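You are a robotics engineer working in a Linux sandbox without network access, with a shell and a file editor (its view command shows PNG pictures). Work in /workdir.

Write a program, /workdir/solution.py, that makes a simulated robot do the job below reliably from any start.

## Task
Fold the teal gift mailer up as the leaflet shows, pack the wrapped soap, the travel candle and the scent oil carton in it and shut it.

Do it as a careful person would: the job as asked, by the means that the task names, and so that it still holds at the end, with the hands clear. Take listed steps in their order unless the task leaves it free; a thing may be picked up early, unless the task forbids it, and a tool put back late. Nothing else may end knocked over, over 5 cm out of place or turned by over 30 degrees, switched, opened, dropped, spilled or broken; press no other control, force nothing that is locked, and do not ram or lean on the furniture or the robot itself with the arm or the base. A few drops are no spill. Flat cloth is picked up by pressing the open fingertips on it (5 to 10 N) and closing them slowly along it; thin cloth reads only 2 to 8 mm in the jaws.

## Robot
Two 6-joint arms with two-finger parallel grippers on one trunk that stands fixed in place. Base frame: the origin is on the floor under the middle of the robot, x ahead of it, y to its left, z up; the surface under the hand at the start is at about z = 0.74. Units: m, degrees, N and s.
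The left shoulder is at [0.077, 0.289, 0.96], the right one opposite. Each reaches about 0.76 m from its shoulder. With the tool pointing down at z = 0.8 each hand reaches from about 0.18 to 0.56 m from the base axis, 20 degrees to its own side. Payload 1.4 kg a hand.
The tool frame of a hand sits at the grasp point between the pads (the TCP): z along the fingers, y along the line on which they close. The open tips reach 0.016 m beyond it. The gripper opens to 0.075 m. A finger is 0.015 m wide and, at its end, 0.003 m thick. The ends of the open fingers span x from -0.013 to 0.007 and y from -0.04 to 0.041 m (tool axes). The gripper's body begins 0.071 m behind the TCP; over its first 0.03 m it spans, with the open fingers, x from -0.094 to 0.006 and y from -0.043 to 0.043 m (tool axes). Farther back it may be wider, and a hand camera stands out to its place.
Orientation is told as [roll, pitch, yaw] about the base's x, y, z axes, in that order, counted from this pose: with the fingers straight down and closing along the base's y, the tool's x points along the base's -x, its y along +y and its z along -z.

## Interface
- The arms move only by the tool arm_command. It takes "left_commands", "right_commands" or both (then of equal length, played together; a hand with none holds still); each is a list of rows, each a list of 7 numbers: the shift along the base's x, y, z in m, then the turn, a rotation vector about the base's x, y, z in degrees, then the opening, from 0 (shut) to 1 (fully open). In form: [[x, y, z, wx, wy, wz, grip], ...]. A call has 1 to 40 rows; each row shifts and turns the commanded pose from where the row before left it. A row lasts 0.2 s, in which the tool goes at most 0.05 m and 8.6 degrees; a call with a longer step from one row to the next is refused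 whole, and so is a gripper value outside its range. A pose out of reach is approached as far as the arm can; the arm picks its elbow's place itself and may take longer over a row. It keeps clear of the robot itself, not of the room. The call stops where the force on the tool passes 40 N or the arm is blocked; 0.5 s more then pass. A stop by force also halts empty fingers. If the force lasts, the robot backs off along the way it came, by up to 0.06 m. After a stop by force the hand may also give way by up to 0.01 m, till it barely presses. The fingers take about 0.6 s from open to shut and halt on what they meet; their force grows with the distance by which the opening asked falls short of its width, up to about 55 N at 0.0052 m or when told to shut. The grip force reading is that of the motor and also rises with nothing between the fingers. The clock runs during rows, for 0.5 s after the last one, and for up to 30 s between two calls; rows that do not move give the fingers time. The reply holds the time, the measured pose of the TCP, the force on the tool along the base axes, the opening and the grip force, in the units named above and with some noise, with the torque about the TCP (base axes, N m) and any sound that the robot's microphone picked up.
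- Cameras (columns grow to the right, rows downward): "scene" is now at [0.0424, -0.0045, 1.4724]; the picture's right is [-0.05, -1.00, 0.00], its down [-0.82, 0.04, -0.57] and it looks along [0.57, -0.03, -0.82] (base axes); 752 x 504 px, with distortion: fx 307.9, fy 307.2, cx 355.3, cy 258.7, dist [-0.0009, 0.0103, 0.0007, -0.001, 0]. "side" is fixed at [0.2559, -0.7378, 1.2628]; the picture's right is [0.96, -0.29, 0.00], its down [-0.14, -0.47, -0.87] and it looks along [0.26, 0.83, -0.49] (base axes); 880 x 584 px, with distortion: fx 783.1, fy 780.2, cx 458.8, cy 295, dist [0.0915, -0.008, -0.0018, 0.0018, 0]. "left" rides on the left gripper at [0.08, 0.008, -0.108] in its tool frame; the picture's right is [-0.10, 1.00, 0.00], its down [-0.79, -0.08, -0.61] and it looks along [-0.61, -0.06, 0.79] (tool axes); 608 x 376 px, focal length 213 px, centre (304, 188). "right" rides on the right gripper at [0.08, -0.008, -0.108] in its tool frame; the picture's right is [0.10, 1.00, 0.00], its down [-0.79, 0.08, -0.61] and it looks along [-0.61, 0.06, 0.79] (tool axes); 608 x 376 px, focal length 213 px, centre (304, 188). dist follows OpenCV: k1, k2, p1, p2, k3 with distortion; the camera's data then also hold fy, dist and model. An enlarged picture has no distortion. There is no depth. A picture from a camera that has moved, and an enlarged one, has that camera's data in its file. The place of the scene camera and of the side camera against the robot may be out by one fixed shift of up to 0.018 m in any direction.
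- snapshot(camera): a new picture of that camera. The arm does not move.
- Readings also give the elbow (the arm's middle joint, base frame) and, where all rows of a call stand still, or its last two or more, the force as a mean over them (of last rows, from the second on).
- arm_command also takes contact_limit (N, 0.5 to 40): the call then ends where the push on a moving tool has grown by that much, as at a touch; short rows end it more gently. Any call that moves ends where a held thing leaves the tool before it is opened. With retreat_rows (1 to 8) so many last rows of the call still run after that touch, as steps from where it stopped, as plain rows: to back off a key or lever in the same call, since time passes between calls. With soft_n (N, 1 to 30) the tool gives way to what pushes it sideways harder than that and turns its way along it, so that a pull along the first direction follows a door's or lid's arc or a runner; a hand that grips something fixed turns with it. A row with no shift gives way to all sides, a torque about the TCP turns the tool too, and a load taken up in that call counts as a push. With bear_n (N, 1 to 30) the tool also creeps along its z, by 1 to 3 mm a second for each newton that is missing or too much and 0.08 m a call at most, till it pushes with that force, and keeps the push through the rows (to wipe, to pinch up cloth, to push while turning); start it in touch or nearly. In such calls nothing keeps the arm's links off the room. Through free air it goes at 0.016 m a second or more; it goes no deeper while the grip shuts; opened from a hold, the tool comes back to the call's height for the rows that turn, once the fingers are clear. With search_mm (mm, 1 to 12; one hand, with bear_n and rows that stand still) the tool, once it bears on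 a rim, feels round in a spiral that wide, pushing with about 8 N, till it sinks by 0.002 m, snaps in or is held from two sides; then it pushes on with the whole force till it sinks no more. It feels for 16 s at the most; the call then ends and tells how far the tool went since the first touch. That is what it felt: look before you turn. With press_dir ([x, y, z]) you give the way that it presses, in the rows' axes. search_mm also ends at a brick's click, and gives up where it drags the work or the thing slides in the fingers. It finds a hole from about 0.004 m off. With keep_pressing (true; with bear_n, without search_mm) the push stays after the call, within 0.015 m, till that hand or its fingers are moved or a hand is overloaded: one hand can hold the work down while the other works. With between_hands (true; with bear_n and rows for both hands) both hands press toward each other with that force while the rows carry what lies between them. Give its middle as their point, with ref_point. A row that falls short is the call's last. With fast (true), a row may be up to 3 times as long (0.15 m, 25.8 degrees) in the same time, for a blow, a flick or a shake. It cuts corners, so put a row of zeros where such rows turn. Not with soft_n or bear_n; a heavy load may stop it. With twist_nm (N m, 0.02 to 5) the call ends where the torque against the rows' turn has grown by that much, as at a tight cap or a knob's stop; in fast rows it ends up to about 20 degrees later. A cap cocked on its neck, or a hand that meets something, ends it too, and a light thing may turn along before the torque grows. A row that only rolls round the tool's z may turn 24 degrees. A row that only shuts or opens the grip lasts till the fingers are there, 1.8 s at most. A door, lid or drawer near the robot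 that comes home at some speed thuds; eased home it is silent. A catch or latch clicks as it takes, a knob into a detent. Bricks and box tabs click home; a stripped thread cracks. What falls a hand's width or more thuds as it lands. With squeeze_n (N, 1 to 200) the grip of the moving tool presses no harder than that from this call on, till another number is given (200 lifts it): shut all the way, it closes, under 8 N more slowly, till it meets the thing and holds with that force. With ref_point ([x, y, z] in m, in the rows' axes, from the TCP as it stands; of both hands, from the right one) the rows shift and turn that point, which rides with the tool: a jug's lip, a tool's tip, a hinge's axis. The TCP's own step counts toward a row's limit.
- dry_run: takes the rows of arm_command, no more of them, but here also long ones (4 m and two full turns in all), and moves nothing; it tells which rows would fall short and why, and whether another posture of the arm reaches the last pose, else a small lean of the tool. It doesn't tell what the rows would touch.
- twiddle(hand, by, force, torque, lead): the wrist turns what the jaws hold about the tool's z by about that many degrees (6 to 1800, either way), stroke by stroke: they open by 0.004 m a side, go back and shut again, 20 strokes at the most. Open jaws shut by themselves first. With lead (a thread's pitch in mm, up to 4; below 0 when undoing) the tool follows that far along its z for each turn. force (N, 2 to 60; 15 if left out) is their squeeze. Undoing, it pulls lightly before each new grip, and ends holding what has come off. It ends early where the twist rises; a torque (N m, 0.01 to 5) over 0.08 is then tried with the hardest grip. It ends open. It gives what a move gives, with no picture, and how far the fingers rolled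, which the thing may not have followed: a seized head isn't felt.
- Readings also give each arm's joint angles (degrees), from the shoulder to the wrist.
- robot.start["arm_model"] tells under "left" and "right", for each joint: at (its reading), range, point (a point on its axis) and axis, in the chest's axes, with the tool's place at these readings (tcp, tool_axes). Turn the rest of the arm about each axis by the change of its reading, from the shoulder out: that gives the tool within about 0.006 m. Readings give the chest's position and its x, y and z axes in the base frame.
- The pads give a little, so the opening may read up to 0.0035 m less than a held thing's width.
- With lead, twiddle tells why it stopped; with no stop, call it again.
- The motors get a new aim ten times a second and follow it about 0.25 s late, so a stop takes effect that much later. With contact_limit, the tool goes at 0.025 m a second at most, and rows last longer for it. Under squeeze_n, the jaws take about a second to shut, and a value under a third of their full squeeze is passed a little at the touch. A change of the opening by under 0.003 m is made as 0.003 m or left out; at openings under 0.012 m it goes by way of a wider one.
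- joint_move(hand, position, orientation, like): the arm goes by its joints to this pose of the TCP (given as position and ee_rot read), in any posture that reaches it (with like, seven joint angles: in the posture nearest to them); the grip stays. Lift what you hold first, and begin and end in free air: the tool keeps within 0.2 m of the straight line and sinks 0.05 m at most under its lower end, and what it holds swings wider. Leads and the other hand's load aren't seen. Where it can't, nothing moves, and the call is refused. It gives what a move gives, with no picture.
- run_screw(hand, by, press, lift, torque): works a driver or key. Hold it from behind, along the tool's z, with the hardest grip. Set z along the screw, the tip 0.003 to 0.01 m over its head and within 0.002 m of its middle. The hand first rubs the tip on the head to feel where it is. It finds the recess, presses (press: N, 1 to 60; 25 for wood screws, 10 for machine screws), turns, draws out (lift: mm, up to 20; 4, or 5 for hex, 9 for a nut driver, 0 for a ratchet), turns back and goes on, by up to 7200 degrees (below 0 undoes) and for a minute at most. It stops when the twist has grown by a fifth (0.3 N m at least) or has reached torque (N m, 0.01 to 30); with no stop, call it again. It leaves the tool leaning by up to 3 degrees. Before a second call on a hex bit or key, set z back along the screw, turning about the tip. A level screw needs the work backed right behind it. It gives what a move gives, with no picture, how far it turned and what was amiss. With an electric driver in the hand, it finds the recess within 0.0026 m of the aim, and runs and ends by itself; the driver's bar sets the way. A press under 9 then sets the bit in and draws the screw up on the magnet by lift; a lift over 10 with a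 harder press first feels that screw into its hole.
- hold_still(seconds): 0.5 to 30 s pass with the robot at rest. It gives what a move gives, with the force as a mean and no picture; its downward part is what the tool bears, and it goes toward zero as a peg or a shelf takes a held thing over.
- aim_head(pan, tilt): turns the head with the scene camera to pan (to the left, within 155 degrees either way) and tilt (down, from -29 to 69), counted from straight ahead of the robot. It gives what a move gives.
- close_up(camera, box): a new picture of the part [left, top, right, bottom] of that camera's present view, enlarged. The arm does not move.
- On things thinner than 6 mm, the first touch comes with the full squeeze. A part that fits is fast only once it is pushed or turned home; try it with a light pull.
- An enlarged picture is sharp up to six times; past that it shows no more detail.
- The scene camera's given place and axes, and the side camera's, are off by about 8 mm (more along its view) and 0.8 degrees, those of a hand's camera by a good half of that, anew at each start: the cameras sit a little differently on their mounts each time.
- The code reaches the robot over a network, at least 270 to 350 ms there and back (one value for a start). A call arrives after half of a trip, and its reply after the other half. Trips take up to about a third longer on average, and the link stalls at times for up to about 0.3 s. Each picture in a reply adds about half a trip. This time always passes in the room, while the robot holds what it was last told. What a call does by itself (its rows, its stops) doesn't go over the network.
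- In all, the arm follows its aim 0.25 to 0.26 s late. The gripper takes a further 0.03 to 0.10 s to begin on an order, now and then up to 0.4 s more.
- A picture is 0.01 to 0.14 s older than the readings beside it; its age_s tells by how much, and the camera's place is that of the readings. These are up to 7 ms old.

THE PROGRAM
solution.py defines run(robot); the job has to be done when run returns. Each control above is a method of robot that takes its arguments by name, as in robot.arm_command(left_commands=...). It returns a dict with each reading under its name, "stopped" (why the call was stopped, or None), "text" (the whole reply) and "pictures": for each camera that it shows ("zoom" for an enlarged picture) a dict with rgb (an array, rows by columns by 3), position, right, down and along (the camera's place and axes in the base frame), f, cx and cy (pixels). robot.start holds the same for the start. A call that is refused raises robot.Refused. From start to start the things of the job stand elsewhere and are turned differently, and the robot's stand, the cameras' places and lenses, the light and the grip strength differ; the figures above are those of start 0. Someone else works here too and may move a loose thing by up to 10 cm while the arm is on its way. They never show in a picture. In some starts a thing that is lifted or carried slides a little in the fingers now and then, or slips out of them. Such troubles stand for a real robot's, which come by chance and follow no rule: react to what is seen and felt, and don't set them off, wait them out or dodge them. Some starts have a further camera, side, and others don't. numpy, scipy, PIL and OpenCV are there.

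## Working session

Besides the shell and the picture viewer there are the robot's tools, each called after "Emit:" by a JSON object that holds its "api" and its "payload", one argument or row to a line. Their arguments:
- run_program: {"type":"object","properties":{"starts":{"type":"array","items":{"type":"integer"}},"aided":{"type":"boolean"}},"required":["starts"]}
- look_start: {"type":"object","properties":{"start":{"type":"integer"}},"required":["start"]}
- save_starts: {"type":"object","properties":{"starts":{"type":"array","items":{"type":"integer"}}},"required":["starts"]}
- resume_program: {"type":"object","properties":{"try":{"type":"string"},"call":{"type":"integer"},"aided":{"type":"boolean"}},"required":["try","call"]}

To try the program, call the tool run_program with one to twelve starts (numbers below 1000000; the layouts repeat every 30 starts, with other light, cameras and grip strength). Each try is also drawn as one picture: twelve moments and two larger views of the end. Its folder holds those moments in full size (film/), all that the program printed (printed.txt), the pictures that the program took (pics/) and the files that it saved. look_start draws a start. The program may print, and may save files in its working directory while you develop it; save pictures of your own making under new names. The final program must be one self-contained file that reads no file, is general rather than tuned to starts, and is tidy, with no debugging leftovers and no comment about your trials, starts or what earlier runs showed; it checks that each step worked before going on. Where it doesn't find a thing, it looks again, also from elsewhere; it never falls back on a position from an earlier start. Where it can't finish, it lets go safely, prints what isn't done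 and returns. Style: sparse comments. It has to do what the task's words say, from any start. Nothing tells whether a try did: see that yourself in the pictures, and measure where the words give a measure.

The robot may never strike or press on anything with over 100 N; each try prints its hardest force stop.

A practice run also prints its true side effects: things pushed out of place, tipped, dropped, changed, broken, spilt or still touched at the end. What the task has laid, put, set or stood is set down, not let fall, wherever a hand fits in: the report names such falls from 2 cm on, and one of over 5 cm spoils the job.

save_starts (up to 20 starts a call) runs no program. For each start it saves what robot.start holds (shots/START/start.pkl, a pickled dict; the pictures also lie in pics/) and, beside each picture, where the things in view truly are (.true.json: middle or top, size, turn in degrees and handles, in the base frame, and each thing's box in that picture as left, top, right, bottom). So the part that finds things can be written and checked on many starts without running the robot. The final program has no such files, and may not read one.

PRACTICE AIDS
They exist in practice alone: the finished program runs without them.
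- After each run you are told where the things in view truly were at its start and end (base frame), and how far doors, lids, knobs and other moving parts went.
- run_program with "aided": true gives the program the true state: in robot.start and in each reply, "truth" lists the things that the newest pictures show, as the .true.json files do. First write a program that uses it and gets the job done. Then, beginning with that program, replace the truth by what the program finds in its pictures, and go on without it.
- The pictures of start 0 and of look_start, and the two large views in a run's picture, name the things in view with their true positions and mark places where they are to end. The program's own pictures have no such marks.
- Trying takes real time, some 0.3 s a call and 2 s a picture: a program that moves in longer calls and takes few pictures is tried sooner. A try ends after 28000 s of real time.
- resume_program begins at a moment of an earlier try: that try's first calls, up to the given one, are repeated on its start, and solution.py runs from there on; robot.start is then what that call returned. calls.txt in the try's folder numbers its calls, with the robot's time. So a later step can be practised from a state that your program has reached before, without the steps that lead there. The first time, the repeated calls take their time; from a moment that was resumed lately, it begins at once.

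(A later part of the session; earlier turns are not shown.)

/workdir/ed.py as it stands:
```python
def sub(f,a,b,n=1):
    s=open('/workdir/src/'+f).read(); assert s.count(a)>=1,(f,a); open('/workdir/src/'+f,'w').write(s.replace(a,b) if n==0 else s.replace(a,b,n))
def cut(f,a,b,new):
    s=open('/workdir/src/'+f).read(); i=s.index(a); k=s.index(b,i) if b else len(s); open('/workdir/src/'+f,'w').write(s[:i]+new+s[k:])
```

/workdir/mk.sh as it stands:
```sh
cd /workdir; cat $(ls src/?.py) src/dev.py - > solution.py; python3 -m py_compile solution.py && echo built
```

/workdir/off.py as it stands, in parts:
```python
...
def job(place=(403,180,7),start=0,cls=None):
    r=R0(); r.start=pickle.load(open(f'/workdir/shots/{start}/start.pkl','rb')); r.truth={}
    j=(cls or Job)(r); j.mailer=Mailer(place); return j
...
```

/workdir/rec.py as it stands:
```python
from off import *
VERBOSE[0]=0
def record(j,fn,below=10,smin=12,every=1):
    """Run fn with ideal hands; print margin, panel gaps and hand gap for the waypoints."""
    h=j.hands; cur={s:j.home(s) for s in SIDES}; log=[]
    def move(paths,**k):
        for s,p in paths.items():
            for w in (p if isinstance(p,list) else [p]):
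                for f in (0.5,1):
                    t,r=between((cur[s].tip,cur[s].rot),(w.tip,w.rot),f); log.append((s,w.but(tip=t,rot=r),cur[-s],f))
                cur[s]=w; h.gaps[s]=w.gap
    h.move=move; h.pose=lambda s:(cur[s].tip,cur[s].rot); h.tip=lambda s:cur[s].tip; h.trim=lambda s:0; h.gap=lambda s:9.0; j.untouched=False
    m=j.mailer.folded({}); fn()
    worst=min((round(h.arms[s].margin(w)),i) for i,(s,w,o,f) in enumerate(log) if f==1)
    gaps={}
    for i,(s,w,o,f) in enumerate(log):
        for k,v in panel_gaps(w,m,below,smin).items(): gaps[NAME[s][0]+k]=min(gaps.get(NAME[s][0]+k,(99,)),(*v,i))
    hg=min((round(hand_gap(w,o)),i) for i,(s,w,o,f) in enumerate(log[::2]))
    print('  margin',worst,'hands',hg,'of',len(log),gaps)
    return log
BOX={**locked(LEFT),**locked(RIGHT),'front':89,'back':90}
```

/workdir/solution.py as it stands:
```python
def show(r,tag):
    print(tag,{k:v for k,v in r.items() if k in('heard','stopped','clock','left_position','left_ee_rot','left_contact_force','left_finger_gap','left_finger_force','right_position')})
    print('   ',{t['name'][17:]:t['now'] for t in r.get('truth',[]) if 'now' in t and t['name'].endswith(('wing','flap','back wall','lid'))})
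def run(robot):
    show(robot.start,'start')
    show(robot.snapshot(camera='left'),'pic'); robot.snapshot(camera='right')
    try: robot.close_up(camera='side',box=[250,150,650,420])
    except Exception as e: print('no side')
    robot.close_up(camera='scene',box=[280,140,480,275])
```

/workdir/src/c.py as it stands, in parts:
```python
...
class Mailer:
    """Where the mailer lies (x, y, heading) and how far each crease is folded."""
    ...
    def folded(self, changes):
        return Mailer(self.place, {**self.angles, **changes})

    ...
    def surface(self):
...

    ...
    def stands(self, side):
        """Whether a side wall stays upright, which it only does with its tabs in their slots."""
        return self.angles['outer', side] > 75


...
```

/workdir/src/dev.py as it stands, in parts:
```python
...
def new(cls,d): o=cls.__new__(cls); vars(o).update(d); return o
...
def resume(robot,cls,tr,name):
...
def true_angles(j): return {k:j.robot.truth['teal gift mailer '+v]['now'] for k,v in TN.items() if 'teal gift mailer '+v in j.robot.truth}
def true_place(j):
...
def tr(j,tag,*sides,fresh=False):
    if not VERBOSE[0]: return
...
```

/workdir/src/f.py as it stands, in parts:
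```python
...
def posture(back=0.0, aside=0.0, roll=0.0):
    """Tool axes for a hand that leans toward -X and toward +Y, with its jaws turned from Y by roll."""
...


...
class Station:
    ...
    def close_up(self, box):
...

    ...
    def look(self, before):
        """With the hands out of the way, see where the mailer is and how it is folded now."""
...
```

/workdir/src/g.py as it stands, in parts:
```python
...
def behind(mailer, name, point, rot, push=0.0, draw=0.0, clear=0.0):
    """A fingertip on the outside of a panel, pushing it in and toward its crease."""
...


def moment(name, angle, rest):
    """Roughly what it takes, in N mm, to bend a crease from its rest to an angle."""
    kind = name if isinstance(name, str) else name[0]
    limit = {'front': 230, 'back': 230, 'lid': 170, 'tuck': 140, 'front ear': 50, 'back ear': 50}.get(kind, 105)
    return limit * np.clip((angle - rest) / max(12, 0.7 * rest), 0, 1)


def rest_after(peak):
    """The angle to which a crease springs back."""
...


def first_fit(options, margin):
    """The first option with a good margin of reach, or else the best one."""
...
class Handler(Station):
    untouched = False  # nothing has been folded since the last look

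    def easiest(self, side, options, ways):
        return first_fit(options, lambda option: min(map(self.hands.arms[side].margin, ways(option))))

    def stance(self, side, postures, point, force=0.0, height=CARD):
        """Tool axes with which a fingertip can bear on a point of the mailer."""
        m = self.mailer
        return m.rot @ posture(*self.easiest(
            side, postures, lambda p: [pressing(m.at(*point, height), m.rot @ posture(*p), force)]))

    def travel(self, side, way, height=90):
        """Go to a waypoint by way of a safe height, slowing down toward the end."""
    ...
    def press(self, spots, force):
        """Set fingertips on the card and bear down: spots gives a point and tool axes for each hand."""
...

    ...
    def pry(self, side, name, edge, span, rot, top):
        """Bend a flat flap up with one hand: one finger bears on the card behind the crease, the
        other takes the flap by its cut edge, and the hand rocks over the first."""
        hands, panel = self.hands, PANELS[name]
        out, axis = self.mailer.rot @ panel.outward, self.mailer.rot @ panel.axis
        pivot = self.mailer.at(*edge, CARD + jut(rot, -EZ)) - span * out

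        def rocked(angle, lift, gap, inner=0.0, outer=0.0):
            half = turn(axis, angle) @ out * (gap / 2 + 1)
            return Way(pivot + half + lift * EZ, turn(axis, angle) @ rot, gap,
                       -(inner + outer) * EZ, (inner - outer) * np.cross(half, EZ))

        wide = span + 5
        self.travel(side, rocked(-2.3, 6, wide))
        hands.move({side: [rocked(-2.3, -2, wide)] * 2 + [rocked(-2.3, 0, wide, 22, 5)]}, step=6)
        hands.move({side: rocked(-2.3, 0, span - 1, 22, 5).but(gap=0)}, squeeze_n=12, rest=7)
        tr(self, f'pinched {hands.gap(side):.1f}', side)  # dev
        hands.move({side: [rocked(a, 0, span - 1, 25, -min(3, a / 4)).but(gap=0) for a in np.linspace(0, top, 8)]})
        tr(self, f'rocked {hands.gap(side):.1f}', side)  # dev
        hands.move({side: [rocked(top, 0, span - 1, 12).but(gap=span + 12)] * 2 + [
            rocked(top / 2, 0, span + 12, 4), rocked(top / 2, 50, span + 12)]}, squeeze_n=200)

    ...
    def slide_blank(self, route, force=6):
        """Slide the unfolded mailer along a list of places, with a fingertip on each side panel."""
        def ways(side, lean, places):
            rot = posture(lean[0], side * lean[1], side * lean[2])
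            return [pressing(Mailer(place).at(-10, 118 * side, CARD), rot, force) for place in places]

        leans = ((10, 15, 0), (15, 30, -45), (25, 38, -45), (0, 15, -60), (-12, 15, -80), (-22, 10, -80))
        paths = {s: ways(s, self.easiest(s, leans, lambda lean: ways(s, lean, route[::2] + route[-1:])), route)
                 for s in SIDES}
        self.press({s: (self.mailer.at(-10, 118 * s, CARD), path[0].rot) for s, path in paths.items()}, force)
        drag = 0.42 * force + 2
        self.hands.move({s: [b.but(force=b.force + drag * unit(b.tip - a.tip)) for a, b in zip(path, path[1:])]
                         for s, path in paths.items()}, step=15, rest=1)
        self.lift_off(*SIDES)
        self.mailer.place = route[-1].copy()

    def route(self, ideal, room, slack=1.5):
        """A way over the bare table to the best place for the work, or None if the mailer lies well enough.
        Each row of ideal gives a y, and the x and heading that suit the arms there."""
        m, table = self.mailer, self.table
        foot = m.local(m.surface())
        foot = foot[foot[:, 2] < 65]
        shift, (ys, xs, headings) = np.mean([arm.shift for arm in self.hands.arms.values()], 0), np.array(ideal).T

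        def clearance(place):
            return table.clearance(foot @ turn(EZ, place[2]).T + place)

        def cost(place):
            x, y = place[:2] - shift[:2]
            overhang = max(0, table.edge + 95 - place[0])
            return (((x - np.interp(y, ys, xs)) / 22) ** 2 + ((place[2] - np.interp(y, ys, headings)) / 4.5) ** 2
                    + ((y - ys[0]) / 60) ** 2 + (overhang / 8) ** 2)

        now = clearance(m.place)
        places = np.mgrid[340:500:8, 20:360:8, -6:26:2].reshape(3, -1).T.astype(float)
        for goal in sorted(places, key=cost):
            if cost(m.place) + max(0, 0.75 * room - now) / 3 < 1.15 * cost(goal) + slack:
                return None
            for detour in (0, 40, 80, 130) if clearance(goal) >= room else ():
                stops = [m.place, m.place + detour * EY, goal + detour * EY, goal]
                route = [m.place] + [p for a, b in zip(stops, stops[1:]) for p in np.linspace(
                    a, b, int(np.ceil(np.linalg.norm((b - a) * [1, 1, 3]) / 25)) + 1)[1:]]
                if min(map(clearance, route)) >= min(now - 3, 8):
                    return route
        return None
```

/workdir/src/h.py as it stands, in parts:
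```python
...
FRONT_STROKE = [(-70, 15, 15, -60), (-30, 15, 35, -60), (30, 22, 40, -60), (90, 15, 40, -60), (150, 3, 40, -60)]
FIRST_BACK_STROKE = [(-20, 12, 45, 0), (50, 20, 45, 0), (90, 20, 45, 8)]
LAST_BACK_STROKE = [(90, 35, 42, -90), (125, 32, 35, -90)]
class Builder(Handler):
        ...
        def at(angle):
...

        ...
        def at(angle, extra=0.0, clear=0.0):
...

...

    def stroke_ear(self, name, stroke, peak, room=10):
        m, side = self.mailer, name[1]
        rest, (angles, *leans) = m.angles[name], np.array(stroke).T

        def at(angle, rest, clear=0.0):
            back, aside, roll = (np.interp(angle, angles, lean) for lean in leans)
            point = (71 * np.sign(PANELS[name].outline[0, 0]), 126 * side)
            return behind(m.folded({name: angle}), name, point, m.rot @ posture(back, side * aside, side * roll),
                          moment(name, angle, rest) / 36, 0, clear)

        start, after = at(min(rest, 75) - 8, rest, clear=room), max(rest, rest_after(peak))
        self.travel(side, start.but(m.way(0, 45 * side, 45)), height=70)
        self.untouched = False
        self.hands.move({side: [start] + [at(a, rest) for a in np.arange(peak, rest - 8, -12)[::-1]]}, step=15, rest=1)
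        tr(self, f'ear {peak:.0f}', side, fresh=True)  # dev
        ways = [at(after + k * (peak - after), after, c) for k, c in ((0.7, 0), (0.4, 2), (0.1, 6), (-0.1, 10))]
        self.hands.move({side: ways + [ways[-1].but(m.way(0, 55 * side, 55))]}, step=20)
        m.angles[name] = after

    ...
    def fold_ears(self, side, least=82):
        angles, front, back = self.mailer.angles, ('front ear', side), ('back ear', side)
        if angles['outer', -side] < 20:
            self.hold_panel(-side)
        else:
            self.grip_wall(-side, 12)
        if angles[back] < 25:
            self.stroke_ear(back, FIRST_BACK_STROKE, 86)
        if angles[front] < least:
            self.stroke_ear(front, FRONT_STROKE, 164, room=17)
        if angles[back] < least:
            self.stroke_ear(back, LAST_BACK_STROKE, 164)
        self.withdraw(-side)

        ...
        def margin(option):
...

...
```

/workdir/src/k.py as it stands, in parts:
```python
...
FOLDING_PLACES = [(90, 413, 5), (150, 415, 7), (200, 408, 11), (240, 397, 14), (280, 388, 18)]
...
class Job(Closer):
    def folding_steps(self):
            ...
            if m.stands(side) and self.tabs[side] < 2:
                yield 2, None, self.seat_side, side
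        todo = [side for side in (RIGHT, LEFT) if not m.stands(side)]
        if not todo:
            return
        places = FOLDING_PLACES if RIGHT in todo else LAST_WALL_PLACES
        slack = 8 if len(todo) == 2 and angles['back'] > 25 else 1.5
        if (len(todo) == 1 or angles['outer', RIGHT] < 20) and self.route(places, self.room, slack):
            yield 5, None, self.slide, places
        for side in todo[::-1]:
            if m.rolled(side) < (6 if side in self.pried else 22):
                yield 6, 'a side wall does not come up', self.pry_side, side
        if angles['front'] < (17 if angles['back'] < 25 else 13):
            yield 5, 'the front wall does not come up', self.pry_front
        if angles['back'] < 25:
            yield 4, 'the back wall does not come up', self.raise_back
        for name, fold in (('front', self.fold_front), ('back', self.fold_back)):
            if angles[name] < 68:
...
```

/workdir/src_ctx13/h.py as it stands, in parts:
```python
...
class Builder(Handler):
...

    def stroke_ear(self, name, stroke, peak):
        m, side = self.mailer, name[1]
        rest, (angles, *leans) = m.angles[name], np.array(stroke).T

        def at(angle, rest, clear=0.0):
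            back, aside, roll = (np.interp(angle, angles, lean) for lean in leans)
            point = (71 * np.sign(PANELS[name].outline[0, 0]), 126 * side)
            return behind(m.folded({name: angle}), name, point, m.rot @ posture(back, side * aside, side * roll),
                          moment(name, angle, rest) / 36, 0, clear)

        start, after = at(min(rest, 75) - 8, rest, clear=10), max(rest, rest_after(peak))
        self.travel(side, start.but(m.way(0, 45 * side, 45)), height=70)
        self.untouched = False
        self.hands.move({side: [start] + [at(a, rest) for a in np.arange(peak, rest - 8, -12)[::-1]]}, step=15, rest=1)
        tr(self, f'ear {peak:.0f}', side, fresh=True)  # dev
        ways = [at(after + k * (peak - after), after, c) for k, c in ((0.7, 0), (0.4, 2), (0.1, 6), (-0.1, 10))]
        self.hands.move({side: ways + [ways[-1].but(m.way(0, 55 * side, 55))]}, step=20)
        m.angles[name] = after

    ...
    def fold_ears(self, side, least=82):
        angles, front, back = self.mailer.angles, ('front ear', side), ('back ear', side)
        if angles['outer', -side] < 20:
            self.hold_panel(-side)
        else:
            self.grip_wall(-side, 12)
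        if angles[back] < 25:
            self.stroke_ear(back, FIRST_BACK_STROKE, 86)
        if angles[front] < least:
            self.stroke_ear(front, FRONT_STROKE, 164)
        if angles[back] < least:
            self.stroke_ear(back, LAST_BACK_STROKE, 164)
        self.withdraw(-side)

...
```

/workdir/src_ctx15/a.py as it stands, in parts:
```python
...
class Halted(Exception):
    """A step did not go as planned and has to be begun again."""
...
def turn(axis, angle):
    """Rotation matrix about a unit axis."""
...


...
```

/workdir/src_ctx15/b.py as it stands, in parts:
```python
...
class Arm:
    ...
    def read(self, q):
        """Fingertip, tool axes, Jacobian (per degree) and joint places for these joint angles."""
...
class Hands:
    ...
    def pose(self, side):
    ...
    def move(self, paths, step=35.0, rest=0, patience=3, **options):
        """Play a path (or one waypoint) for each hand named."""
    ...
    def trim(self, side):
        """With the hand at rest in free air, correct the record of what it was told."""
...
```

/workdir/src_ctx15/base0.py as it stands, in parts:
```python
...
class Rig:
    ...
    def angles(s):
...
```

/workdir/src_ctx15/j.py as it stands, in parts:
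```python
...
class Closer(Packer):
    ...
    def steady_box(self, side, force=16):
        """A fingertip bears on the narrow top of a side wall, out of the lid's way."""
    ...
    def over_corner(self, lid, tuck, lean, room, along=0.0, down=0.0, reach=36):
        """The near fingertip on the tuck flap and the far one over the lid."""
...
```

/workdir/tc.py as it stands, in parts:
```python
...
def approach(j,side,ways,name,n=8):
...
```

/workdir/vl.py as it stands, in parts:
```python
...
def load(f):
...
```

```bash
cd /workdir && cat > tc2.py <<'E'
from tc import *
j=job(); side=RIGHT; name=('back ear',side)
for rest in (-25,-14):
    res=[]
    for back in (0,6,12):
      for aside in (45,52,58):
        for roll in (-30,-15,0):
          for room in (18,24):
                m=j.mailer=Mailer((410,150,7)).folded({'front':82,'back':80,name:rest,('inner',side):11})
                start=behind(m.folded({name:rest-8}),name,(71,126*side),m.rot@posture(back,side*aside,side*roll),0,0,room)
                pre=start.but(m.way(12,45*side,35))
                g=approach(j,side,[pre,start],name,4); mg=j.hands.arms[side].margin(start)
                res.append((min([v[0] for v in g.values()]+[mg,low(start)]),back,aside,roll,room,round(mg),low(start),{k:v[0] for k,v in g.items()}))
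    res.sort(key=lambda r:-r[0]); print(rest,*res[:6],sep='\n')
E
python3 tc2.py; grep -h "look" runs/08[27]*/printed.txt | grep -o "[LR]baea=-[0-9]*" | sort | uniq -c | sort -k2 | tr '\n' ' '
```

```text
-25
(np.float64(9.127968552753245), 6, 58, 0, 24, 9, 15, {'Rbaea': 10.0})
(7.0, 12, 58, 0, 24, 22, 14, {'Rbaea': 7.0, 'Rin': 19.0, 'Rwi': 24.7})
(6.3, 6, 52, -15, 24, 9, 15, {'Rbaea': 6.3, 'Rwi': 18.6})
(6.1, 12, 52, 0, 24, 21, 16, {'Rbaea': 6.1, 'Rwi': 15.2})
(np.float64(5.3518831484472855), 6, 52, 0, 24, 5, 17, {'Rbaea': 8.9, 'Rwi': 18.6})
(5.3, 6, 58, 0, 18, 14, 16, {'Rbaea': 5.3})
-14
(np.float64(12.92161779081019), 6, 58, 0, 24, 13, 15, {'Rbaea': 15.0})
(11.8, 12, 52, 0, 24, 24, 17, {'Rbaea': 11.8, 'Rwi': 21.7})
(11.7, 12, 58, 0, 24, 25, 14, {'Rbaea': 11.7, 'Rin': 24.6})
(10.8, 12, 45, 0, 24, 22, 19, {'Rbaea': 11.6, 'Rwi': 10.8})
(10.6, 6, 52, -15, 24, 13, 16, {'Rbaea': 10.6, 'Rwi': 23.1})
(np.float64(9.966275818461833), 6, 52, 0, 24, 10, 17, {'Rbaea': 15.2, 'Rwi': 22.8})
      1 Lbaea=-10       2 Lbaea=-12      10 Lbaea=-13       5 Lbaea=-14       3 Lbaea=-15       1 Lbaea=-19       1 Lbaea=-3       2 Lbaea=-4       2 Lbaea=-7       5 Rbaea=-11       4 Rbaea=-12       7 Rbaea=-13       1 Rbaea=-14       1 Rbaea=-15       1 Rbaea=-18       5 Rbaea=-3       2 Rbaea=-4       2 Rbaea=-7       1 Rbaea=-9 
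```

```bash
cd /workdir && python3 - <<'E'
from ed import *
sub('k.py',"yield 5, None, self.slide, places\n","yield 4, None, self.slide, places, self.room\n")
sub('h.py',"FIRST_BACK_STROKE = [(-20, 12, 45, 0), (50, 20, 45, 0), (90, 20, 45, 8)]","FIRST_BACK_STROKE = [(-20, 10, 54, 0), (10, 15, 45, 0), (50, 20, 45, 0), (90, 20, 45, 8)]")
sub('h.py',"def stroke_ear(self, name, stroke, peak, room=10):","def stroke_ear(self, name, stroke, peak):")
sub('h.py',"rest, clear=room), max(rest, rest_after(peak))\n        self.travel(side, start.but(m.way(0, 45 * side, 45)), height=70)","rest, clear=22), max(rest, rest_after(peak))\n        self.travel(side, start.but(m.way(12 * end * (rest < 20), 45 * side, 40)), height=70)")
sub('h.py',"        rest, (angles, *leans) = m.angles[name], np.array(stroke).T\n","        rest, (angles, *leans), end = m.angles[name], np.array(stroke).T, np.sign(PANELS[name].outline[0, 0])\n")
cut('h.py',"            point = (71 * np.sign","                          moment(name","            rot = m.rot @ posture(back, side * aside, side * roll)\n            return behind(m.folded({name: angle}), name, (71 * end, 126 * side), rot,\n")
sub('h.py',"FRONT_STROKE, 164, room=17)","FRONT_STROKE, 164)")
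sub('g.py',"    untouched = False  # nothing has been folded since the last look\n","    untouched = False  # nothing has been folded since the last look\n    room = 16  # how much bare table the folding needs round the blank\n")
sub('g.py','''        tr(self, f'pinched {hands.gap(side):.1f}', side)  # dev
''','''        tr(self, f'pinched {hands.gap(side):.1f}', side)  # dev
        if hands.gap(side) < span - 15:
            self.room += 6 * (name == ('inner', RIGHT))
            raise Halted('the edge is not in the jaws')
''')
sub('g.py','''        def clearance(place):
            return table.clearance(foot @ turn(EZ, place[2]).T + place)
''','''        fingers = [vec(x, 222 * side, 0) for side in SIDES if not m.stands(side) for x in (-25, 5)]

        def clearance(place, extra=()):
            return table.clearance(np.vstack([foot, *extra]) @ turn(EZ, place[2]).T + place)
''')
sub('g.py',"np.array(ideal).T\n\n        fingers","np.array(ideal).T\n        fingers")
sub('g.py',"max(0, 0.75 * room - now) / 3","max(0, 0.75 * room - clearance(m.place, fingers)) / 3")
sub('g.py',"        now = clearance(m.place)\n","        now, cramped = clearance(m.place), max(0, 0.75 * room - clearance(m.place, fingers))\n")
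sub('g.py',"max(0, 0.75 * room - clearance(m.place, fingers)) / 3 <","cramped / 2 <")
sub('g.py',"if clearance(goal) >= room else ()","if clearance(goal, fingers) >= room else ()")
sub('g.py','''    def easiest(self, side, options, ways):
        return first_fit(options, lambda option: min(map(self.hands.arms[side].margin, ways(option))))
''','''    def easiest(self, side, options, ways):
        return first_fit(options, lambda option: min(map(self.hands.arms[side].margin, ways(option))))
''')
cut('g.py',"        leans = ((10, 15, 0), (15, 30, -45)","        self.press({s: (self.mailer.at(-10",'''        def margin(side, lean):
            places = route[::2] + route[-1:]
            return min(self.hands.arms[side].margin(way, Mailer(place, self.mailer.angles).surface())
                       for place, way in zip(places, ways(side, lean, places)))

        leans = ((10, 15, 0), (15, 30, -45), (25, 38, -45), (0, 15, -60), (-12, 15, -80), (-22, 10, -80))
        paths = {s: ways(s, first_fit(leans, lambda lean: margin(s, lean)), route) for s in SIDES}
''')
E
sed -n '/def slide_blank/,$p' src/g.py; cat > tr2.py <<'E'
from off import *
for f in sorted(glob.glob('runs/08[127]*/ck_slide1.pkl')+glob.glob('runs/08[127]*/ck_pry_side1.pkl')):
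    if 'pry' in f and os.path.exists(f.replace('pry_side1','slide1')) and pickle.load(open(f.replace('pry_side1','slide1'),'rb'))['n']<pickle.load(open(f,'rb'))['n']: continue
    d=pickle.load(open(f,'rb')); 
    if d['n']>80: continue
    j=job(); j.mailer=new(Mailer,d['mailer']); j.table=new(Table,d['table']); j.hands.arms={s:new(Arm,a) for s,a in d['arms'].items()}
    r=j.route(FOLDING_PLACES,16); g=f.replace('slide1','pry_side1'); old=new(Mailer,pickle.load(open(g,'rb'))['mailer']).place
    print(f[5:17],int(f[14:17].strip('/c'))%30,j.mailer.place,'->',r and r[-1],'old',old)
E
python3 tr2.py
```

```text
    def slide_blank(self, route, force=6):
        """Slide the unfolded mailer along a list of places, with a fingertip on each side panel."""
        def ways(side, lean, places):
            rot = posture(lean[0], side * lean[1], side * lean[2])
            return [pressing(Mailer(place).at(-10, 118 * side, CARD), rot, force) for place in places]

        def margin(side, lean):
            places = route[::2] + route[-1:]
            return min(self.hands.arms[side].margin(way, Mailer(place, self.mailer.angles).surface())
                       for place, way in zip(places, ways(side, lean, places)))

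        leans = ((10, 15, 0), (15, 30, -45), (25, 38, -45), (0, 15, -60), (-12, 15, -80), (-22, 10, -80))
        paths = {s: ways(s, first_fit(leans, lambda lean: margin(s, lean)), route) for s in SIDES}
        self.press({s: (self.mailer.at(-10, 118 * s, CARD), path[0].rot) for s, path in paths.items()}, force)
        drag = 0.42 * force + 2
        self.hands.move({s: [b.but(force=b.force + drag * unit(b.tip - a.tip)) for a, b in zip(path, path[1:])]
                         for s, path in paths.items()}, step=15, rest=1)
        self.lift_off(*SIDES)
        self.mailer.place = route[-1].copy()

    def route(self, ideal, room, slack=1.5):
        """A way over the bare table to the best place for the work, or None if the mailer lies well enough.
        Each row of ideal gives a y, and the x and heading that suit the arms there."""
        m, table = self.mailer, self.table
        foot = m.local(m.surface())
        foot = foot[foot[:, 2] < 65]
        shift, (ys, xs, headings) = np.mean([arm.shift for arm in self.hands.arms.values()], 0), np.array(ideal).T
        fingers = [vec(x, 222 * side, 0) for side in SIDES if not m.stands(side) for x in (-25, 5)]

        def clearance(place, extra=()):
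            return table.clearance(np.vstack([foot, *extra]) @ turn(EZ, place[2]).T + place)

        def cost(place):
            x, y = place[:2] - shift[:2]
            overhang = max(0, table.edge + 95 - place[0])
            return (((x - np.interp(y, ys, xs)) / 22) ** 2 + ((place[2] - np.interp(y, ys, headings)) / 4.5) ** 2
                    + ((y - ys[0]) / 60) ** 2 + (overhang / 8) ** 2)

        now, cramped = clearance(m.place), max(0, 0.75 * room - clearance(m.place, fingers))
        places = np.mgrid[340:500:8, 20:360:8, -6:26:2].reshape(3, -1).T.astype(float)
        for goal in sorted(places, key=cost):
            if cost(m.place) + cramped / 2 < 1.15 * cost(goal) + slack:
                return None
            for detour in (0, 40, 80, 130) if clearance(goal, fingers) >= room else ():
                stops = [m.place, m.place + detour * EY, goal + detour * EY, goal]
                route = [m.place] + [p for a, b in zip(stops, stops[1:]) for p in np.linspace(
                    a, b, int(np.ceil(np.linalg.norm((b - a) * [1, 1, 3]) / 25)) + 1)[1:]]
                if min(map(clearance, route)) >= min(now - 3, 8):
                    return route
        return None

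081_start62/ 2 [396.8 158.8   7.5] -> None old [396.8 158.8   7.5]
081_start64/ 4 [413.8 216.5   8.2] -> None old [413.8 216.5   8.2]
081_start65/ 5 [453.1 189.1  12.8] -> None old [453.1 189.1  12.8]
081_start66/ 6 [379.1 344.2  26.1] -> [404. 268.  16.] old [403.3 272.8  18.2]
081_start68/ 8 [438.5 122.5  10.4] -> None old [438.5 122.5  10.4]
081_start72/ 12 [419.4 219.5  10.7] -> None old [419.4 219.5  10.7]
081_start73/ 13 [476.8 123.1  28.8] -> [436.  92.   6.] old [433.5  87.1  10.4]
081_start74/ 14 [402.6 237.5  11.4] -> None old [402.6 237.5  11.4]
081_start76/ 16 [333.2 208.3  -8.9] -> [436.  84.   6.] old [431.7 105.6   3.7]
081_start83/ 23 [438.2 133.5   3.6] -> None old [438.2 133.5   3.6]
081_start84/ 24 [407.9 169.7   8.6] -> [412. 188.  12.] old [407.9 169.7   8.6]
081_start85/ 25 [415.9 187.3   7.6] -> None old [415.9 187.3   7.6]
082_start100 10 [424.9 117.7   7.8] -> None old [424.9 117.7   7.8]
082_start105 15 [439.6  73.6  38.9] -> [404. 100.   6.] old [407.1  95.7  10.6]
082_start107 17 [422.4 198.1  10.9] -> None old [422.4 198.1  10.9]
082_start108 18 [417.3  92.1   4.2] -> None old [417.3  92.1   4.2]
082_start110 20 [442.6 114.7   3. ] -> None old [442.6 114.7   3. ]
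082_start116 26 [410.4 103.5   4.2] -> None old [410.4 103.5   4.2]
082_start117 27 [427.4 196.7  10.6] -> None old [427.4 196.7  10.6]
082_start118 28 [429.4 107.8   8.3] -> None old [429.4 107.8   8.3]
082_start119 29 [401.6 134.3   2.5] -> None old [401.6 134.3   2.5]
082_start90/ 0 [396.8 127.7   9.3] -> None old [396.8 127.7   9.3]
082_start91/ 1 [405.6  64.2   6. ] -> None old [405.6  64.2   6. ]
082_start97/ 7 [411.1 185.  -32.7] -> [404. 108.   6.] old [398.9 114.9   2.4]
087_start124 4 [401.8 208.7  10.8] -> [396. 220.  12.] old [401.8 208.7  10.8]
087_start125 5 [415.4 186.4  14. ] -> [428. 196.  10.] old [415.4 186.4  14. ]
087_start126 6 [410.  239.6  21.1] -> None old [410.  239.6  21.1]
087_start128 8 [408.8 135.7   8.3] -> None old [408.8 135.7   8.3]
087_start140 20 [421.  125.2   4.5] -> None old [421.  125.2   4.5]
087_start143 23 [416.4 145.8   2.5] -> None old [416.4 145.8   2.5]
087_start144 24 [414.5 182.2   6.7] -> [420. 188.  10.] old [414.5 182.2   6.7]
087_start145 25 [467.7 242.2  -7.7] -> [428. 220.  12.] old [435.9 221.4   5.7]
```

```bash
cd /workdir && grep -h -A14 "== tuck_in1" runs/087_start124/printed.txt runs/087_start126/printed.txt runs/082_start90/printed.txt | cut -c1-170; grep -h "  lid" -B1 runs/08[27]*/printed.txt | grep "  lid" | tr '\n' ' '; python3 - <<'E'
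import pickle,glob
for f in sorted(glob.glob('/workdir/runs/08[27]*/ck_tuck_in1.pkl')):
    d=pickle.load(open(f,'rb')); T=d['truth']; a=d['mailer']['angles']
    print(f[14:27],d['n'],[(round(a[k]),round(T['teal gift mailer '+n]['now'])) for k,n in (('lid','lid'),('tuck','tuck flap'),('back','back wall'))])
E
```

```text
== tuck_in1 call 442 t=984
  landed 1.0 r:[-11. -87.  62.] F[ 0.6  0.9 -1.5] | back=91 lid=41 |  
  bearing r:[-10. -86.  61.] F[ -1.2  -1.2 -20.3] |  |  
  ! 459 arm_command stopped in row 8 (left hand): the held thing left the tool; the commanded pose is now the measured one []
  over (72, 4, 14) l:[-46. -17.  67.] F[-0.9  0.5 -1.6] r:[-10. -85.  62.] F[ 0.1 -0.1 -1.8] | lid=83 tuck=96 Rto=94 | [425. 111.   5.] 
  over (75, 4.5, -10) l:[-45. -16.  75.] F[-0.7  0.1 -1.9] r:[-10. -85.  62.] F[ 0.1 -0.1 -1.8] |  | [425. 111.   5.] 
  pressed 0.4 l:[-44. -17.  64.] F[ -0.8  -0.9 -17.8] r:[-10. -85.  62.] F[ 0.1 -0.1 -1.7] | lid=91 tuck=88 | [425. 111.   5.] 
  look 469 [421.5 125.9   4.7] 0.52/156 lid=90 tuck=88 | off [-3.5 14.9 -0.3] back 88!=91 Lto 80!=89 Lin 100!=90
  lid 86.9 88
The mailer is folded, packed and shut.
== end call 473 t=1039
END front=89 back=91 lid=91 tuck=88 Lfrea=90 Lbaea=90 Lou=90 Lto=89 Lin=90 Lwi=92 Rfrea=90 Rbaea=90 Rou=90 Rto=94 Rin=86 Rwi=93
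--
== tuck_in1 call 456 t=1029
  landed 2.0 r:[-11. -86.  64.] F[ 0.8  1.  -2.4] | back=91 lid=41 Rto=94 |  
  landed 2.3 r:[-11. -86.  64.] F[ 0.5  0.4 -1.7] |  |  
  landed 1.5 r:[-11. -87.  64.] F[ 0.5  0.4 -1.6] |  |  
  bearing r:[-13. -84.  64.] F[ -0.5  -1.7 -20.3] |  |  
  landed -4.2 r:[-13. -92.  62.] F[ 0.7  0.6 -1.5] |  |  
  landed -1.8 r:[-12. -90.  60.] F[ 0.6  0.4 -1.1] |  |  
  bearing r:[-14. -86.  60.] F[ -0.9  -2.4 -19.4] | Rto=95 |  
   confirm 198.1
  ! 484 arm_command stopped in row 3 (left hand): the held thing left the tool; the commanded pose is now the measured one []
  over (72, 4, 14) l:[-25. -23.  82.] F[-2.9  0.6 -3.1] r:[-11. -89.  61.] F[-0.5 -0.2 -1.5] | lid=67 tuck=104 Rin=85 Rwi=105 | [431. 159.  -5.] HANDS 38
  over (75, 4.5, -10) l:[-22. -25.  89.] F[-2.6  0.2 -4.8] r:[-11. -89.  61.] F[-0.5 -0.1 -1.5] |  | [431. 159.  -5.] HANDS 37
  pressed 20.3 l:[-23. -29.  84.] F[ -1.   -1.7 -22.6] r:[-11. -90.  60.] F[-0.5 -0.2 -1.4] | lid=71 tuck=102 Rwi=106 | [431. 159.  -5.] 
  look 494 [431.9 141.5  -4.5] 0.50/165 lid=90 tuck=88 | off [  0.9 -17.5   0.5] lid 90!=70 tuck 88!=102
  lid 72.6 99
--
== tuck_in1 call 447 t=995
  landed 1.6 r:[-12. -86.  61.] F[ 0.5  0.6 -1.6] | back=91 lid=41 |  
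  bearing r:[-12. -85.  60.] F[ -1.3  -1.8 -19.7] | Rto=95 Rin=86 |  
  ! 476 arm_command stopped in row 6 (left hand): the held thing left the tool; the commanded pose is now the measured one []
  over (72, 4, 14) l:[-48. -16.  66.] F[-0.5  0.  -2.2] r:[-11. -84.  61.] F[-0.3 -0.7 -0.9] | lid=84 tuck=95 Rto=94 | [419.  61.  -1.] 
  over (75, 4.5, -10) l:[-47. -15.  74.] F[-0.7  0.1 -2. ] r:[-11. -84.  61.] F[-0.3 -0.7 -0.9] |  | [419.  61.  -1.] 
  pressed -0.2 l:[-47. -17.  64.] F[ -0.6  -0.8 -17.6] r:[-11. -84.  61.] F[-0.3 -0.7 -0.9] | lid=91 tuck=88 | [419.  61.  -1.] 
  look 486 [403.9  57.8  -0.9] 0.59/173 lid=90 tuck=88 | off [-15.1  -3.2   0.1] Lto 80!=93 Lin 100!=86 Rto 80!=94
  lid 87.2 88
The mailer is folded, packed and shut.
== end call 490 t=1062
END front=89 back=91 lid=91 tuck=88 Lfrea=90 Lbaea=90 Lou=90 Lto=93 Lin=86 Lwi=92 Rfrea=90 Rbaea=90 Rou=90 Rto=94 Rin=86 Rwi=93
  lid 43.8 68.3   lid 87.3 88   lid 43.9 67.7   lid 87.8 88   lid 44.7 62.6   lid 87.0 88   lid 40.9 68.4   lid 86.9 88   lid 44.5 67.7   lid 77.1 92   lid 77.1 92   lid 77.0 92   lid 77.0 99   lid 44.1 68.2   lid 87.1 88   lid 43.7 68.2   lid 87.1 88   lid 43.0 69.0   lid 87.3 88   lid 43.1 68.8   lid 87.2 88   lid 44.6 66.1   lid 87.0 88   lid 45.1 65.2   lid 88.5 88   lid 42.4 68.2   lid 86.9 88   lid 44.4 67.5   lid 77.5 92   lid 87.4 88   lid 43.3 65.0   lid 72.6 99   lid 91.0 99   lid 44.4 66.1   lid 81.0 88   lid 91.1 88   lid 44.9 66.5   lid 88.6 99   lid 42.9 65.3   lid 87.7 92   lid 45.0 67.3   lid 86.3 92 082_start100/ 437 [(44, 42), (68, 65), (88, 91)]
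082_start105/ 438 [(44, 42), (68, 65), (88, 91)]
082_start107/ 454 [(45, 42), (63, 62), (88, 91)]
082_start108/ 483 [(41, 39), (68, 66), (88, 91)]
082_start110/ 540 [(44, 42), (68, 66), (88, 91)]
082_start116/ 539 [(44, 42), (68, 65), (88, 91)]
082_start118/ 416 [(44, 42), (68, 64), (88, 91)]
082_start119/ 458 [(43, 41), (69, 66), (88, 91)]
082_start90/c 447 [(43, 41), (69, 65), (88, 91)]
082_start91/c 423 [(45, 42), (66, 66), (88, 91)]
082_start97/c 423 [(45, 42), (65, 66), (88, 91)]
087_start124/ 442 [(42, 41), (68, 65), (88, 91)]
087_start125/ 462 [(44, 43), (67, 64), (88, 91)]
087_start126/ 456 [(43, 41), (65, 63), (88, 91)]
087_start128/ 477 [(44, 42), (66, 66), (88, 91)]
087_start140/ 432 [(45, 42), (66, 66), (88, 91)]
087_start143/ 445 [(43, 40), (65, 65), (88, 91)]
087_start144/ 515 [(45, 42), (67, 65), (88, 91)]
```

```bash
cd /workdir && cat > xt.py <<'E'
D={0:(36,TUCKING),
   1:(41,[(47,80,25,18,1.1,.8),(47,92,28,14,1.9,1.1),(48,104,30,9,2.7,1.4),(50,114,31,4,3.3,1.6),(56,116,33,0,3.5,1.6),(62,114,35,0,3.2,1.6),(66,111,35,0,3,1.6),(68,109,34,0,2.7,1.8)])}
def trial(j,d,dx,dz):
    m,h=j.mailer,j.hands; reach,T=D[d]; e=m.way(dx,0,dz)
    start=j.over_corner(43,66,22,28,reach=reach).but(e)
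    h.move({LEFT:[start.but(30*EZ),start.but(14*EZ)]},step=15,rest=1); h.trim(LEFT)
    out=[]
    def tracer(j_,tag,side,way): pass
    ways=[j.over_corner(*s,reach=reach).but(e) for s in T]
    extra=np.zeros(3)
    for i,way in enumerate(ways):
        for k in range(3):
            h.move({LEFT:way.but(force=way.force+extra)},step=10)
            lag=way.tip-h.tip(LEFT); extra=np.clip(extra+0.06*lag,-3,3)
            if np.linalg.norm(lag)<4: break
        if i in (1,3,5,7):
            j.robot.close_up(camera='scene',box=j.last_look.box); a=true_angles(j); l=lag@m.rot
            out.append(f"{a['lid']:.0f}/{a['tuck']:.0f}({l[0]:.0f},{l[2]:.0f})")
    print(d,dx,dz,*out,extra@m.rot,true_place(j))
    w=Way(*h.pose(LEFT),66)
    h.move({LEFT:[w.but(m.way(-3,0,8)),w.but(m.way(-8,0,40)),w.but(m.way(-15,0,90))]},step=12,rest=2)
    j.robot.close_up(camera='scene',box=j.last_look.box); a=true_angles(j); print('     ->',round(a['lid']),round(a['tuck']))
    return a['lid']<52
def run(robot):
    j=resume(robot,Job,'087_start124','tuck_in1'); j.look(j.mailer); j.mailer.angles.update(lid=43,tuck=66); j.untouched=False
    j.steady_box(RIGHT,21)
    j.travel(LEFT,j.over_corner(43,66,22,28).but(40*EZ),height=170)
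    for t in TRIALS:
        if not trial(j,*t): break
E
(cat xt.py; echo "TRIALS=[(d,dx,dz) for dx,dz in ((0,0),(6,0),(-6,0),(0,-6),(0,6),(6,-6),(-6,6),(-6,-6),(6,6)) for d in (1,0)]") | sh mk.sh
```

```text
built
```

Emit:
{"api": "resume_program", "payload": {
  "try": "087_start124",
  "call": 442,
  "aided": true
}}

```text
start 124: the program ran to its end; ended at 1035 s after 35 calls; force stops 0; side effects: gift mailer right roll is still touched; picture: runs/092_start124/film.png
truly, at the start (base frame, m): teal gift mailer middle [0.416, 0.211, 0.741], turned -66.0 degrees; wrapped soap middle [0.48, -0.061, 0.759], turned -161.0 degrees; teal gift mailer inside top [0.42, 0.212, 0.743], turned -66.0 degrees; travel candle middle [0.502, -0.149, 0.761], turned -164.0 degrees; scent oil carton middle [0.533, -0.228, 0.761], turned -169.0 degrees; teal gift mailer front wall middle [0.342, 0.177, 0.741], turned to 0.0 degrees (shut 90.0, open 0.0); teal gift mailer right front ear middle [0.39, 0.074, 0.741], turned to -0.0 degrees (shut 90.0, open 0.0); teal gift mailer left front ear middle [0.296, 0.281, 0.741], turned to -0.0 degrees (shut 90.0, open 0.0); teal gift mailer right outer wall middle [0.466, 0.1, 0.741], turned to -0.0 degrees (shut 90.0, open 0.0); teal gift mailer right wall top middle [0.479, 0.072, 0.741], turned to 0.0 degrees (shut 90.0, open 0.0); teal gift mailer left outer wall middle [0.366, 0.321, 0.741], turned to -0.0 degrees (shut 90.0, open 0.0); teal gift mailer right inner wall middle [0.491, 0.045, 0.741], turned to 0.0 degrees (shut 90.0, open 0.0); teal gift mailer back wall middle [0.491, 0.244, 0.741], turned to -0.0 degrees (shut 90.0, open 0.0); teal gift mailer left wall top middle [0.354, 0.349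, 0.741], turned to 0.0 degrees (shut 90.0, open 0.0); teal gift mailer right back ear middle [0.536, 0.14, 0.741], turned to 0.0 degrees (shut 90.0, open 0.0); teal gift mailer left inner wall middle [0.341, 0.376, 0.741], turned to 0.0 degrees (shut 90.0, open 0.0)
truly, at the end (base frame, m): teal gift mailer middle [0.425, 0.109, 0.741], turned -85.0 degrees; wrapped soap middle [0.417, 0.067, 0.753], turned -176.0 degrees; teal gift mailer inside top [0.429, 0.109, 0.743], turned -85.0 degrees; travel candle middle [0.438, 0.126, 0.755], turned -179.0 degrees; scent oil carton middle [0.413, 0.163, 0.755], turned -172.0 degrees; teal gift mailer right lid wing middle [0.429, 0.028, 0.8], turned to 92.7 degrees (shut 90.0, open 0.0); teal gift mailer right wall top middle [0.432, 0.019, 0.796], turned to 95.0 degrees (shut 90.0, open 0.0); teal gift mailer right front ear middle [0.402, 0.017, 0.768], turned to 89.5 degrees (shut 90.0, open 0.0); teal gift mailer right outer wall middle [0.433, 0.016, 0.769], turned to 89.6 degrees (shut 90.0, open 0.0); teal gift mailer right inner wall middle [0.432, 0.022, 0.769], turned to 85.4 degrees (shut 90.0, open 0.0); teal gift mailer right back ear middle [0.463, 0.022, 0.768], turned to 89.5 degrees (shut 90.0, open 0.0); teal gift mailer tuck flap middle [0.379, 0.105, 0.816], turned to 101.9 degrees (shut 90.0, open 0.0); teal gift mailer lid middle [0.431, 0.109, 0.818], turned to 65.5 degrees (shut 90.0, open 0.0); teal gift mailer front wall middle [0.371, 0.104, 0.769], turned to 89.0 degrees (shut 90.0, open 0.0); teal gift mailer back wall middle [0.479, 0.113, 0.769], turned to 90.1 degrees (shut 90.0, open 0.0); teal gift mailer left lid wing middle [0.416, 0.19, 0.8], turned to 92.3 degrees (shut 90.0, open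 0.0)
truly, parts that move: teal gift mailer front wall turns from 90 (shut) to 0 (open) degrees: 0 at the start, 0 to 150.4 on the way, 89 at the end; teal gift mailer right front ear turns from 90 (shut) to 0 (open) degrees: -0 at the start, -40.2 to 166.5 on the way, 89.5 at the end; teal gift mailer left front ear turns from 90 (shut) to 0 (open) degrees: -0 at the start, -40.2 to 151.8 on the way, 89.5 at the end; teal gift mailer right outer wall turns from 90 (shut) to 0 (open) degrees: -0 at the start, -0.1 to 90.8 on the way, 89.6 at the end; teal gift mailer right wall top turns from 90 (shut) to 0 (open) degrees: 0 at the start, 0 to 96.9 on the way, 95 at the end; teal gift mailer left outer wall turns from 90 (shut) to 0 (open) degrees: -0 at the start, -0.4 to 90.4 on the way, 89.5 at the end; teal gift mailer right inner wall turns from 90 (shut) to 0 (open) degrees: 0 at the start, 0 to 109.6 on the way, 85.4 at the end; teal gift mailer back wall turns from 90 (shut) to 0 (open) degrees: -0 at the start, -0 to 148.7 on the way, 90.1 at the end
  look 443 [420.5 123.1   4.8] 0.46/125 front=88 back=88 lid=75 tuck=59 Lfrea=90 Lbaea=90 Lou=90 Lto=80 Lin=100 Lwi=91 Rfrea=90 Rbaea=90 Rou=90 Rto=80 Rin=100 Rwi=91 | off [-4.5 14.1 -0.2] lid 75!=41 tuck 59!=65 Lto 80!=89 Lin 100!=90
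  landed 0.8 r:[-11. -87.  62.] F[ 0.7  1.  -1.7] | front=90 back=91 lid=41 tuck=65 Lfrea=90 Lbaea=90 Lou=90 Lto=89 Lin=90 Lwi=92 Rfrea=90 Rbaea=90 Rou=90 Rto=95 Rin=85 Rwi=93 |  
  bearing r:[-11. -85.  61.] F[ -1.   -1.3 -19.9] |  |  
1 0 0 49/94(-0,1) 56/116(0,1) 66/117(-1,1) 66/116(-3,-1) [-0.3 -0.1  0.4] [425. 109.   5.]
     -> 41 68
0 0 0 52/96(-1,-1) 56/113(-1,-0) 66/114(1,1) 71/113(-1,-1) [-0.2  0.3  0.1] [425. 109.   5.]
     -> 66 102
```

```bash
cd /workdir && python3 - <<'E'
s=open('xt.py').read()
s=s.replace("for s in T]","for s in T[:5]]").replace("if i in (1,3,5,7):","if i in (0,2,3,4):")
s=s.replace("h.move({LEFT:[w.but(m.way(-3,0,8))","h.move({LEFT:[ways[2].but(gap=60),ways[1].but(gap=64)]},step=12); w=Way(*h.pose(LEFT),66)\n    h.move({LEFT:[w.but(m.way(-3,0,8))")
s=s.replace("""    print(d,dx,dz,*out,extra@m.rot,true_place(j))\n""","").replace("print('     ->',round(a['lid']),round(a['tuck']))","print(d,dx,dz,*out,'->',round(a['lid']),round(a['tuck']))")
open('xt.py','w').write(s)
E
(cat xt.py; echo "TRIALS=[(d,dx,dz) for dx,dz in ((6,0),(-6,0),(0,6),(0,-6),(-6,6),(6,6),(-6,-6),(6,-6)) for d in (1,0)]") | sh mk.sh
```

```text
built
```

Emit:
{"api": "resume_program", "payload": {
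  "try": "087_start124",
  "call": 442,
  "aided": true
}}

```text
start 124: the program ran to its end; ended at 1297 s after 254 calls; force stops 0; side effects: gift mailer right roll is still touched; picture: runs/093_start124/film.png
truly, at the start (base frame, m): teal gift mailer middle [0.416, 0.211, 0.741], turned -66.0 degrees; wrapped soap middle [0.48, -0.061, 0.759], turned -161.0 degrees; teal gift mailer inside top [0.42, 0.212, 0.743], turned -66.0 degrees; travel candle middle [0.502, -0.149, 0.761], turned -164.0 degrees; scent oil carton middle [0.533, -0.228, 0.761], turned -169.0 degrees; teal gift mailer front wall middle [0.342, 0.177, 0.741], turned to 0.0 degrees (shut 90.0, open 0.0); teal gift mailer right front ear middle [0.39, 0.074, 0.741], turned to -0.0 degrees (shut 90.0, open 0.0); teal gift mailer left front ear middle [0.296, 0.281, 0.741], turned to -0.0 degrees (shut 90.0, open 0.0); teal gift mailer right outer wall middle [0.466, 0.1, 0.741], turned to -0.0 degrees (shut 90.0, open 0.0); teal gift mailer right wall top middle [0.479, 0.072, 0.741], turned to 0.0 degrees (shut 90.0, open 0.0); teal gift mailer left outer wall middle [0.366, 0.321, 0.741], turned to -0.0 degrees (shut 90.0, open 0.0); teal gift mailer right inner wall middle [0.491, 0.045, 0.741], turned to 0.0 degrees (shut 90.0, open 0.0); teal gift mailer back wall middle [0.491, 0.244, 0.741], turned to -0.0 degrees (shut 90.0, open 0.0); teal gift mailer left wall top middle [0.354, 0.349, 0.741], turned to 0.0 degrees (shut 90.0, open 0.0); teal gift mailer right back ear middle [0.536, 0.14, 0.741], turned to 0.0 degrees (shut 90.0, open 0.0); teal gift mailer left inner wall middle [0.341, 0.376, 0.741], turned to 0.0 degrees (shut 90.0, open 0.0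)
truly, at the end (base frame, m): teal gift mailer middle [0.423, 0.109, 0.741], turned -84.0 degrees; wrapped soap middle [0.416, 0.067, 0.753], turned -174.0 degrees; teal gift mailer inside top [0.427, 0.109, 0.743], turned -84.0 degrees; travel candle middle [0.436, 0.126, 0.755], turned -178.0 degrees; scent oil carton middle [0.41, 0.163, 0.755], turned -171.0 degrees; teal gift mailer right wall top middle [0.432, 0.019, 0.796], turned to 94.9 degrees (shut 90.0, open 0.0); teal gift mailer right lid wing middle [0.439, 0.029, 0.829], turned to 92.6 degrees (shut 90.0, open 0.0); teal gift mailer right front ear middle [0.402, 0.016, 0.768], turned to 89.5 degrees (shut 90.0, open 0.0); teal gift mailer right outer wall middle [0.433, 0.016, 0.769], turned to 89.6 degrees (shut 90.0, open 0.0); teal gift mailer right inner wall middle [0.432, 0.022, 0.769], turned to 85.0 degrees (shut 90.0, open 0.0); teal gift mailer tuck flap middle [0.395, 0.106, 0.875], turned to 73.7 degrees (shut 90.0, open 0.0); teal gift mailer lid middle [0.448, 0.111, 0.84], turned to 35.3 degrees (shut 90.0, open 0.0); teal gift mailer front wall middle [0.369, 0.103, 0.769], turned to 89.7 degrees (shut 90.0, open 0.0); teal gift mailer back wall middle [0.477, 0.114, 0.769], turned to 89.5 degrees (shut 90.0, open 0.0); teal gift mailer left lid wing middle [0.423, 0.19, 0.829], turned to 92.2 degrees (shut 90.0, open 0.0); teal gift mailer left wall top middle [0.414, 0.198, 0.797], turned to 89.2 degrees (shut 90.0, open 0.0)
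truly, parts that move: teal gift mailer front wall turns from 90 (shut) to 0 (open) degrees: 0 at the start, 0 to 89.7 on the way, 89.7 at the end; teal gift mailer right front ear turns from 90 (shut) to 0 (open) degrees: -0 at the start, -0 to 89.5 on the way, 89.5 at the end; teal gift mailer left front ear turns from 90 (shut) to 0 (open) degrees: -0 at the start, -0 to 89.5 on the way, 89.5 at the end; teal gift mailer right outer wall turns from 90 (shut) to 0 (open) degrees: -0 at the start, -0 to 89.6 on the way, 89.6 at the end; teal gift mailer right wall top turns from 90 (shut) to 0 (open) degrees: 0 at the start, 0 to 95 on the way, 94.9 at the end; teal gift mailer left outer wall turns from 90 (shut) to 0 (open) degrees: -0 at the start, -0 to 89.5 on the way, 89.5 at the end; teal gift mailer right inner wall turns from 90 (shut) to 0 (open) degrees: 0 at the start, 0 to 85.4 on the way, 85 at the end; teal gift mailer back wall turns from 90 (shut) to 0 (open) degrees: -0 at the start, -0 to 91 on the way, 89.5 at the end
  look 443 [420.6 123.1   4.8] 0.45/123 front=88 back=88 lid=75 tuck=59 Lfrea=90 Lbaea=90 Lou=90 Lto=80 Lin=100 Lwi=91 Rfrea=90 Rbaea=90 Rou=90 Rto=80 Rin=100 Rwi=91 | off [-4.4 14.1 -0.2] lid 75!=41 tuck 59!=65 Lto 80!=89 Lin 100!=90
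  landed 1.1 r:[-11. -87.  62.] F[ 0.6  0.9 -1.6] | front=90 back=91 lid=41 tuck=65 Lfrea=90 Lbaea=90 Lou=90 Lto=89 Lin=90 Lwi=92 Rfrea=90 Rbaea=90 Rou=90 Rto=95 Rin=85 Rwi=93 |  
  bearing r:[-10. -86.  61.] F[ -0.9  -0.9 -20.2] |  |  
1 6 0 49/84(1,1) 55/111(2,1) 59/122(3,2) 58/128(-1,-0) -> 41 72
0 6 0 50/90(-1,-1) 56/114(-1,-0) 59/121(1,0) 61/120(2,2) -> 41 72
1 -6 0 41/72(-3,1) 38/83(-8,-7) 38/90(-14,-18) 42/91(-17,-25) -> 37 70
0 -6 0 46/84(-2,-1) 49/104(-4,-1) 54/108(-3,-2) 59/112(-2,-2) -> 41 72
1 0 6 45/82(-2,1) 46/106(-2,-0) 49/116(-2,-1) 55/120(-1,0) -> 41 72
0 0 6 46/84(-2,-1) 50/106(-3,-1) 52/111(-1,-1) 57/113(0,0) -> 38 70
1 0 -6 38/70(-3,1) 39/71(-6,-3) 35/80(-14,-16) 40/82(-19,-24) -> 35 68
0 0 -6 51/90(-1,-1) 56/111(-2,-0) 59/118(-1,0) 63/121(-1,1) -> 40 72
1 -6 6 43/81(-2,0) 44/102(-3,-0) 45/110(-2,-1) 53/113(-3,-1) -> 38 71
0 -6 6 44/82(-3,-1) 49/100(-4,-1) 51/106(-2,-1) 56/108(-2,-2) -> 40 72
1 6 6 45/87(-1,0) 50/113(-0,1) 53/124(1,1) 54/128(-2,-0) -> 41 74
0 6 6 48/88(-2,-1) 54/113(-1,-0) 58/120(1,1) 60/121(2,3) -> 41 74
1 -6 -6 41/74(-2,1) 41/83(-7,-6) 37/94(-16,-19) 42/95(-19,-26) -> 39 73
0 -6 -6 48/89(-2,-2) 53/108(-3,-1) 58/114(-4,-1) 62/115(-3,-3) -> 40 74
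1 6 -6 50/92(1,0) 56/119(1,2) 56/128(1,1) 48/130(-9,-5) -> 33 72
0 6 -6 48/99(0,-1) 52/121(-3,-1) 54/125(-2,-0) 59/130(-3,-1) -> 35 74
```

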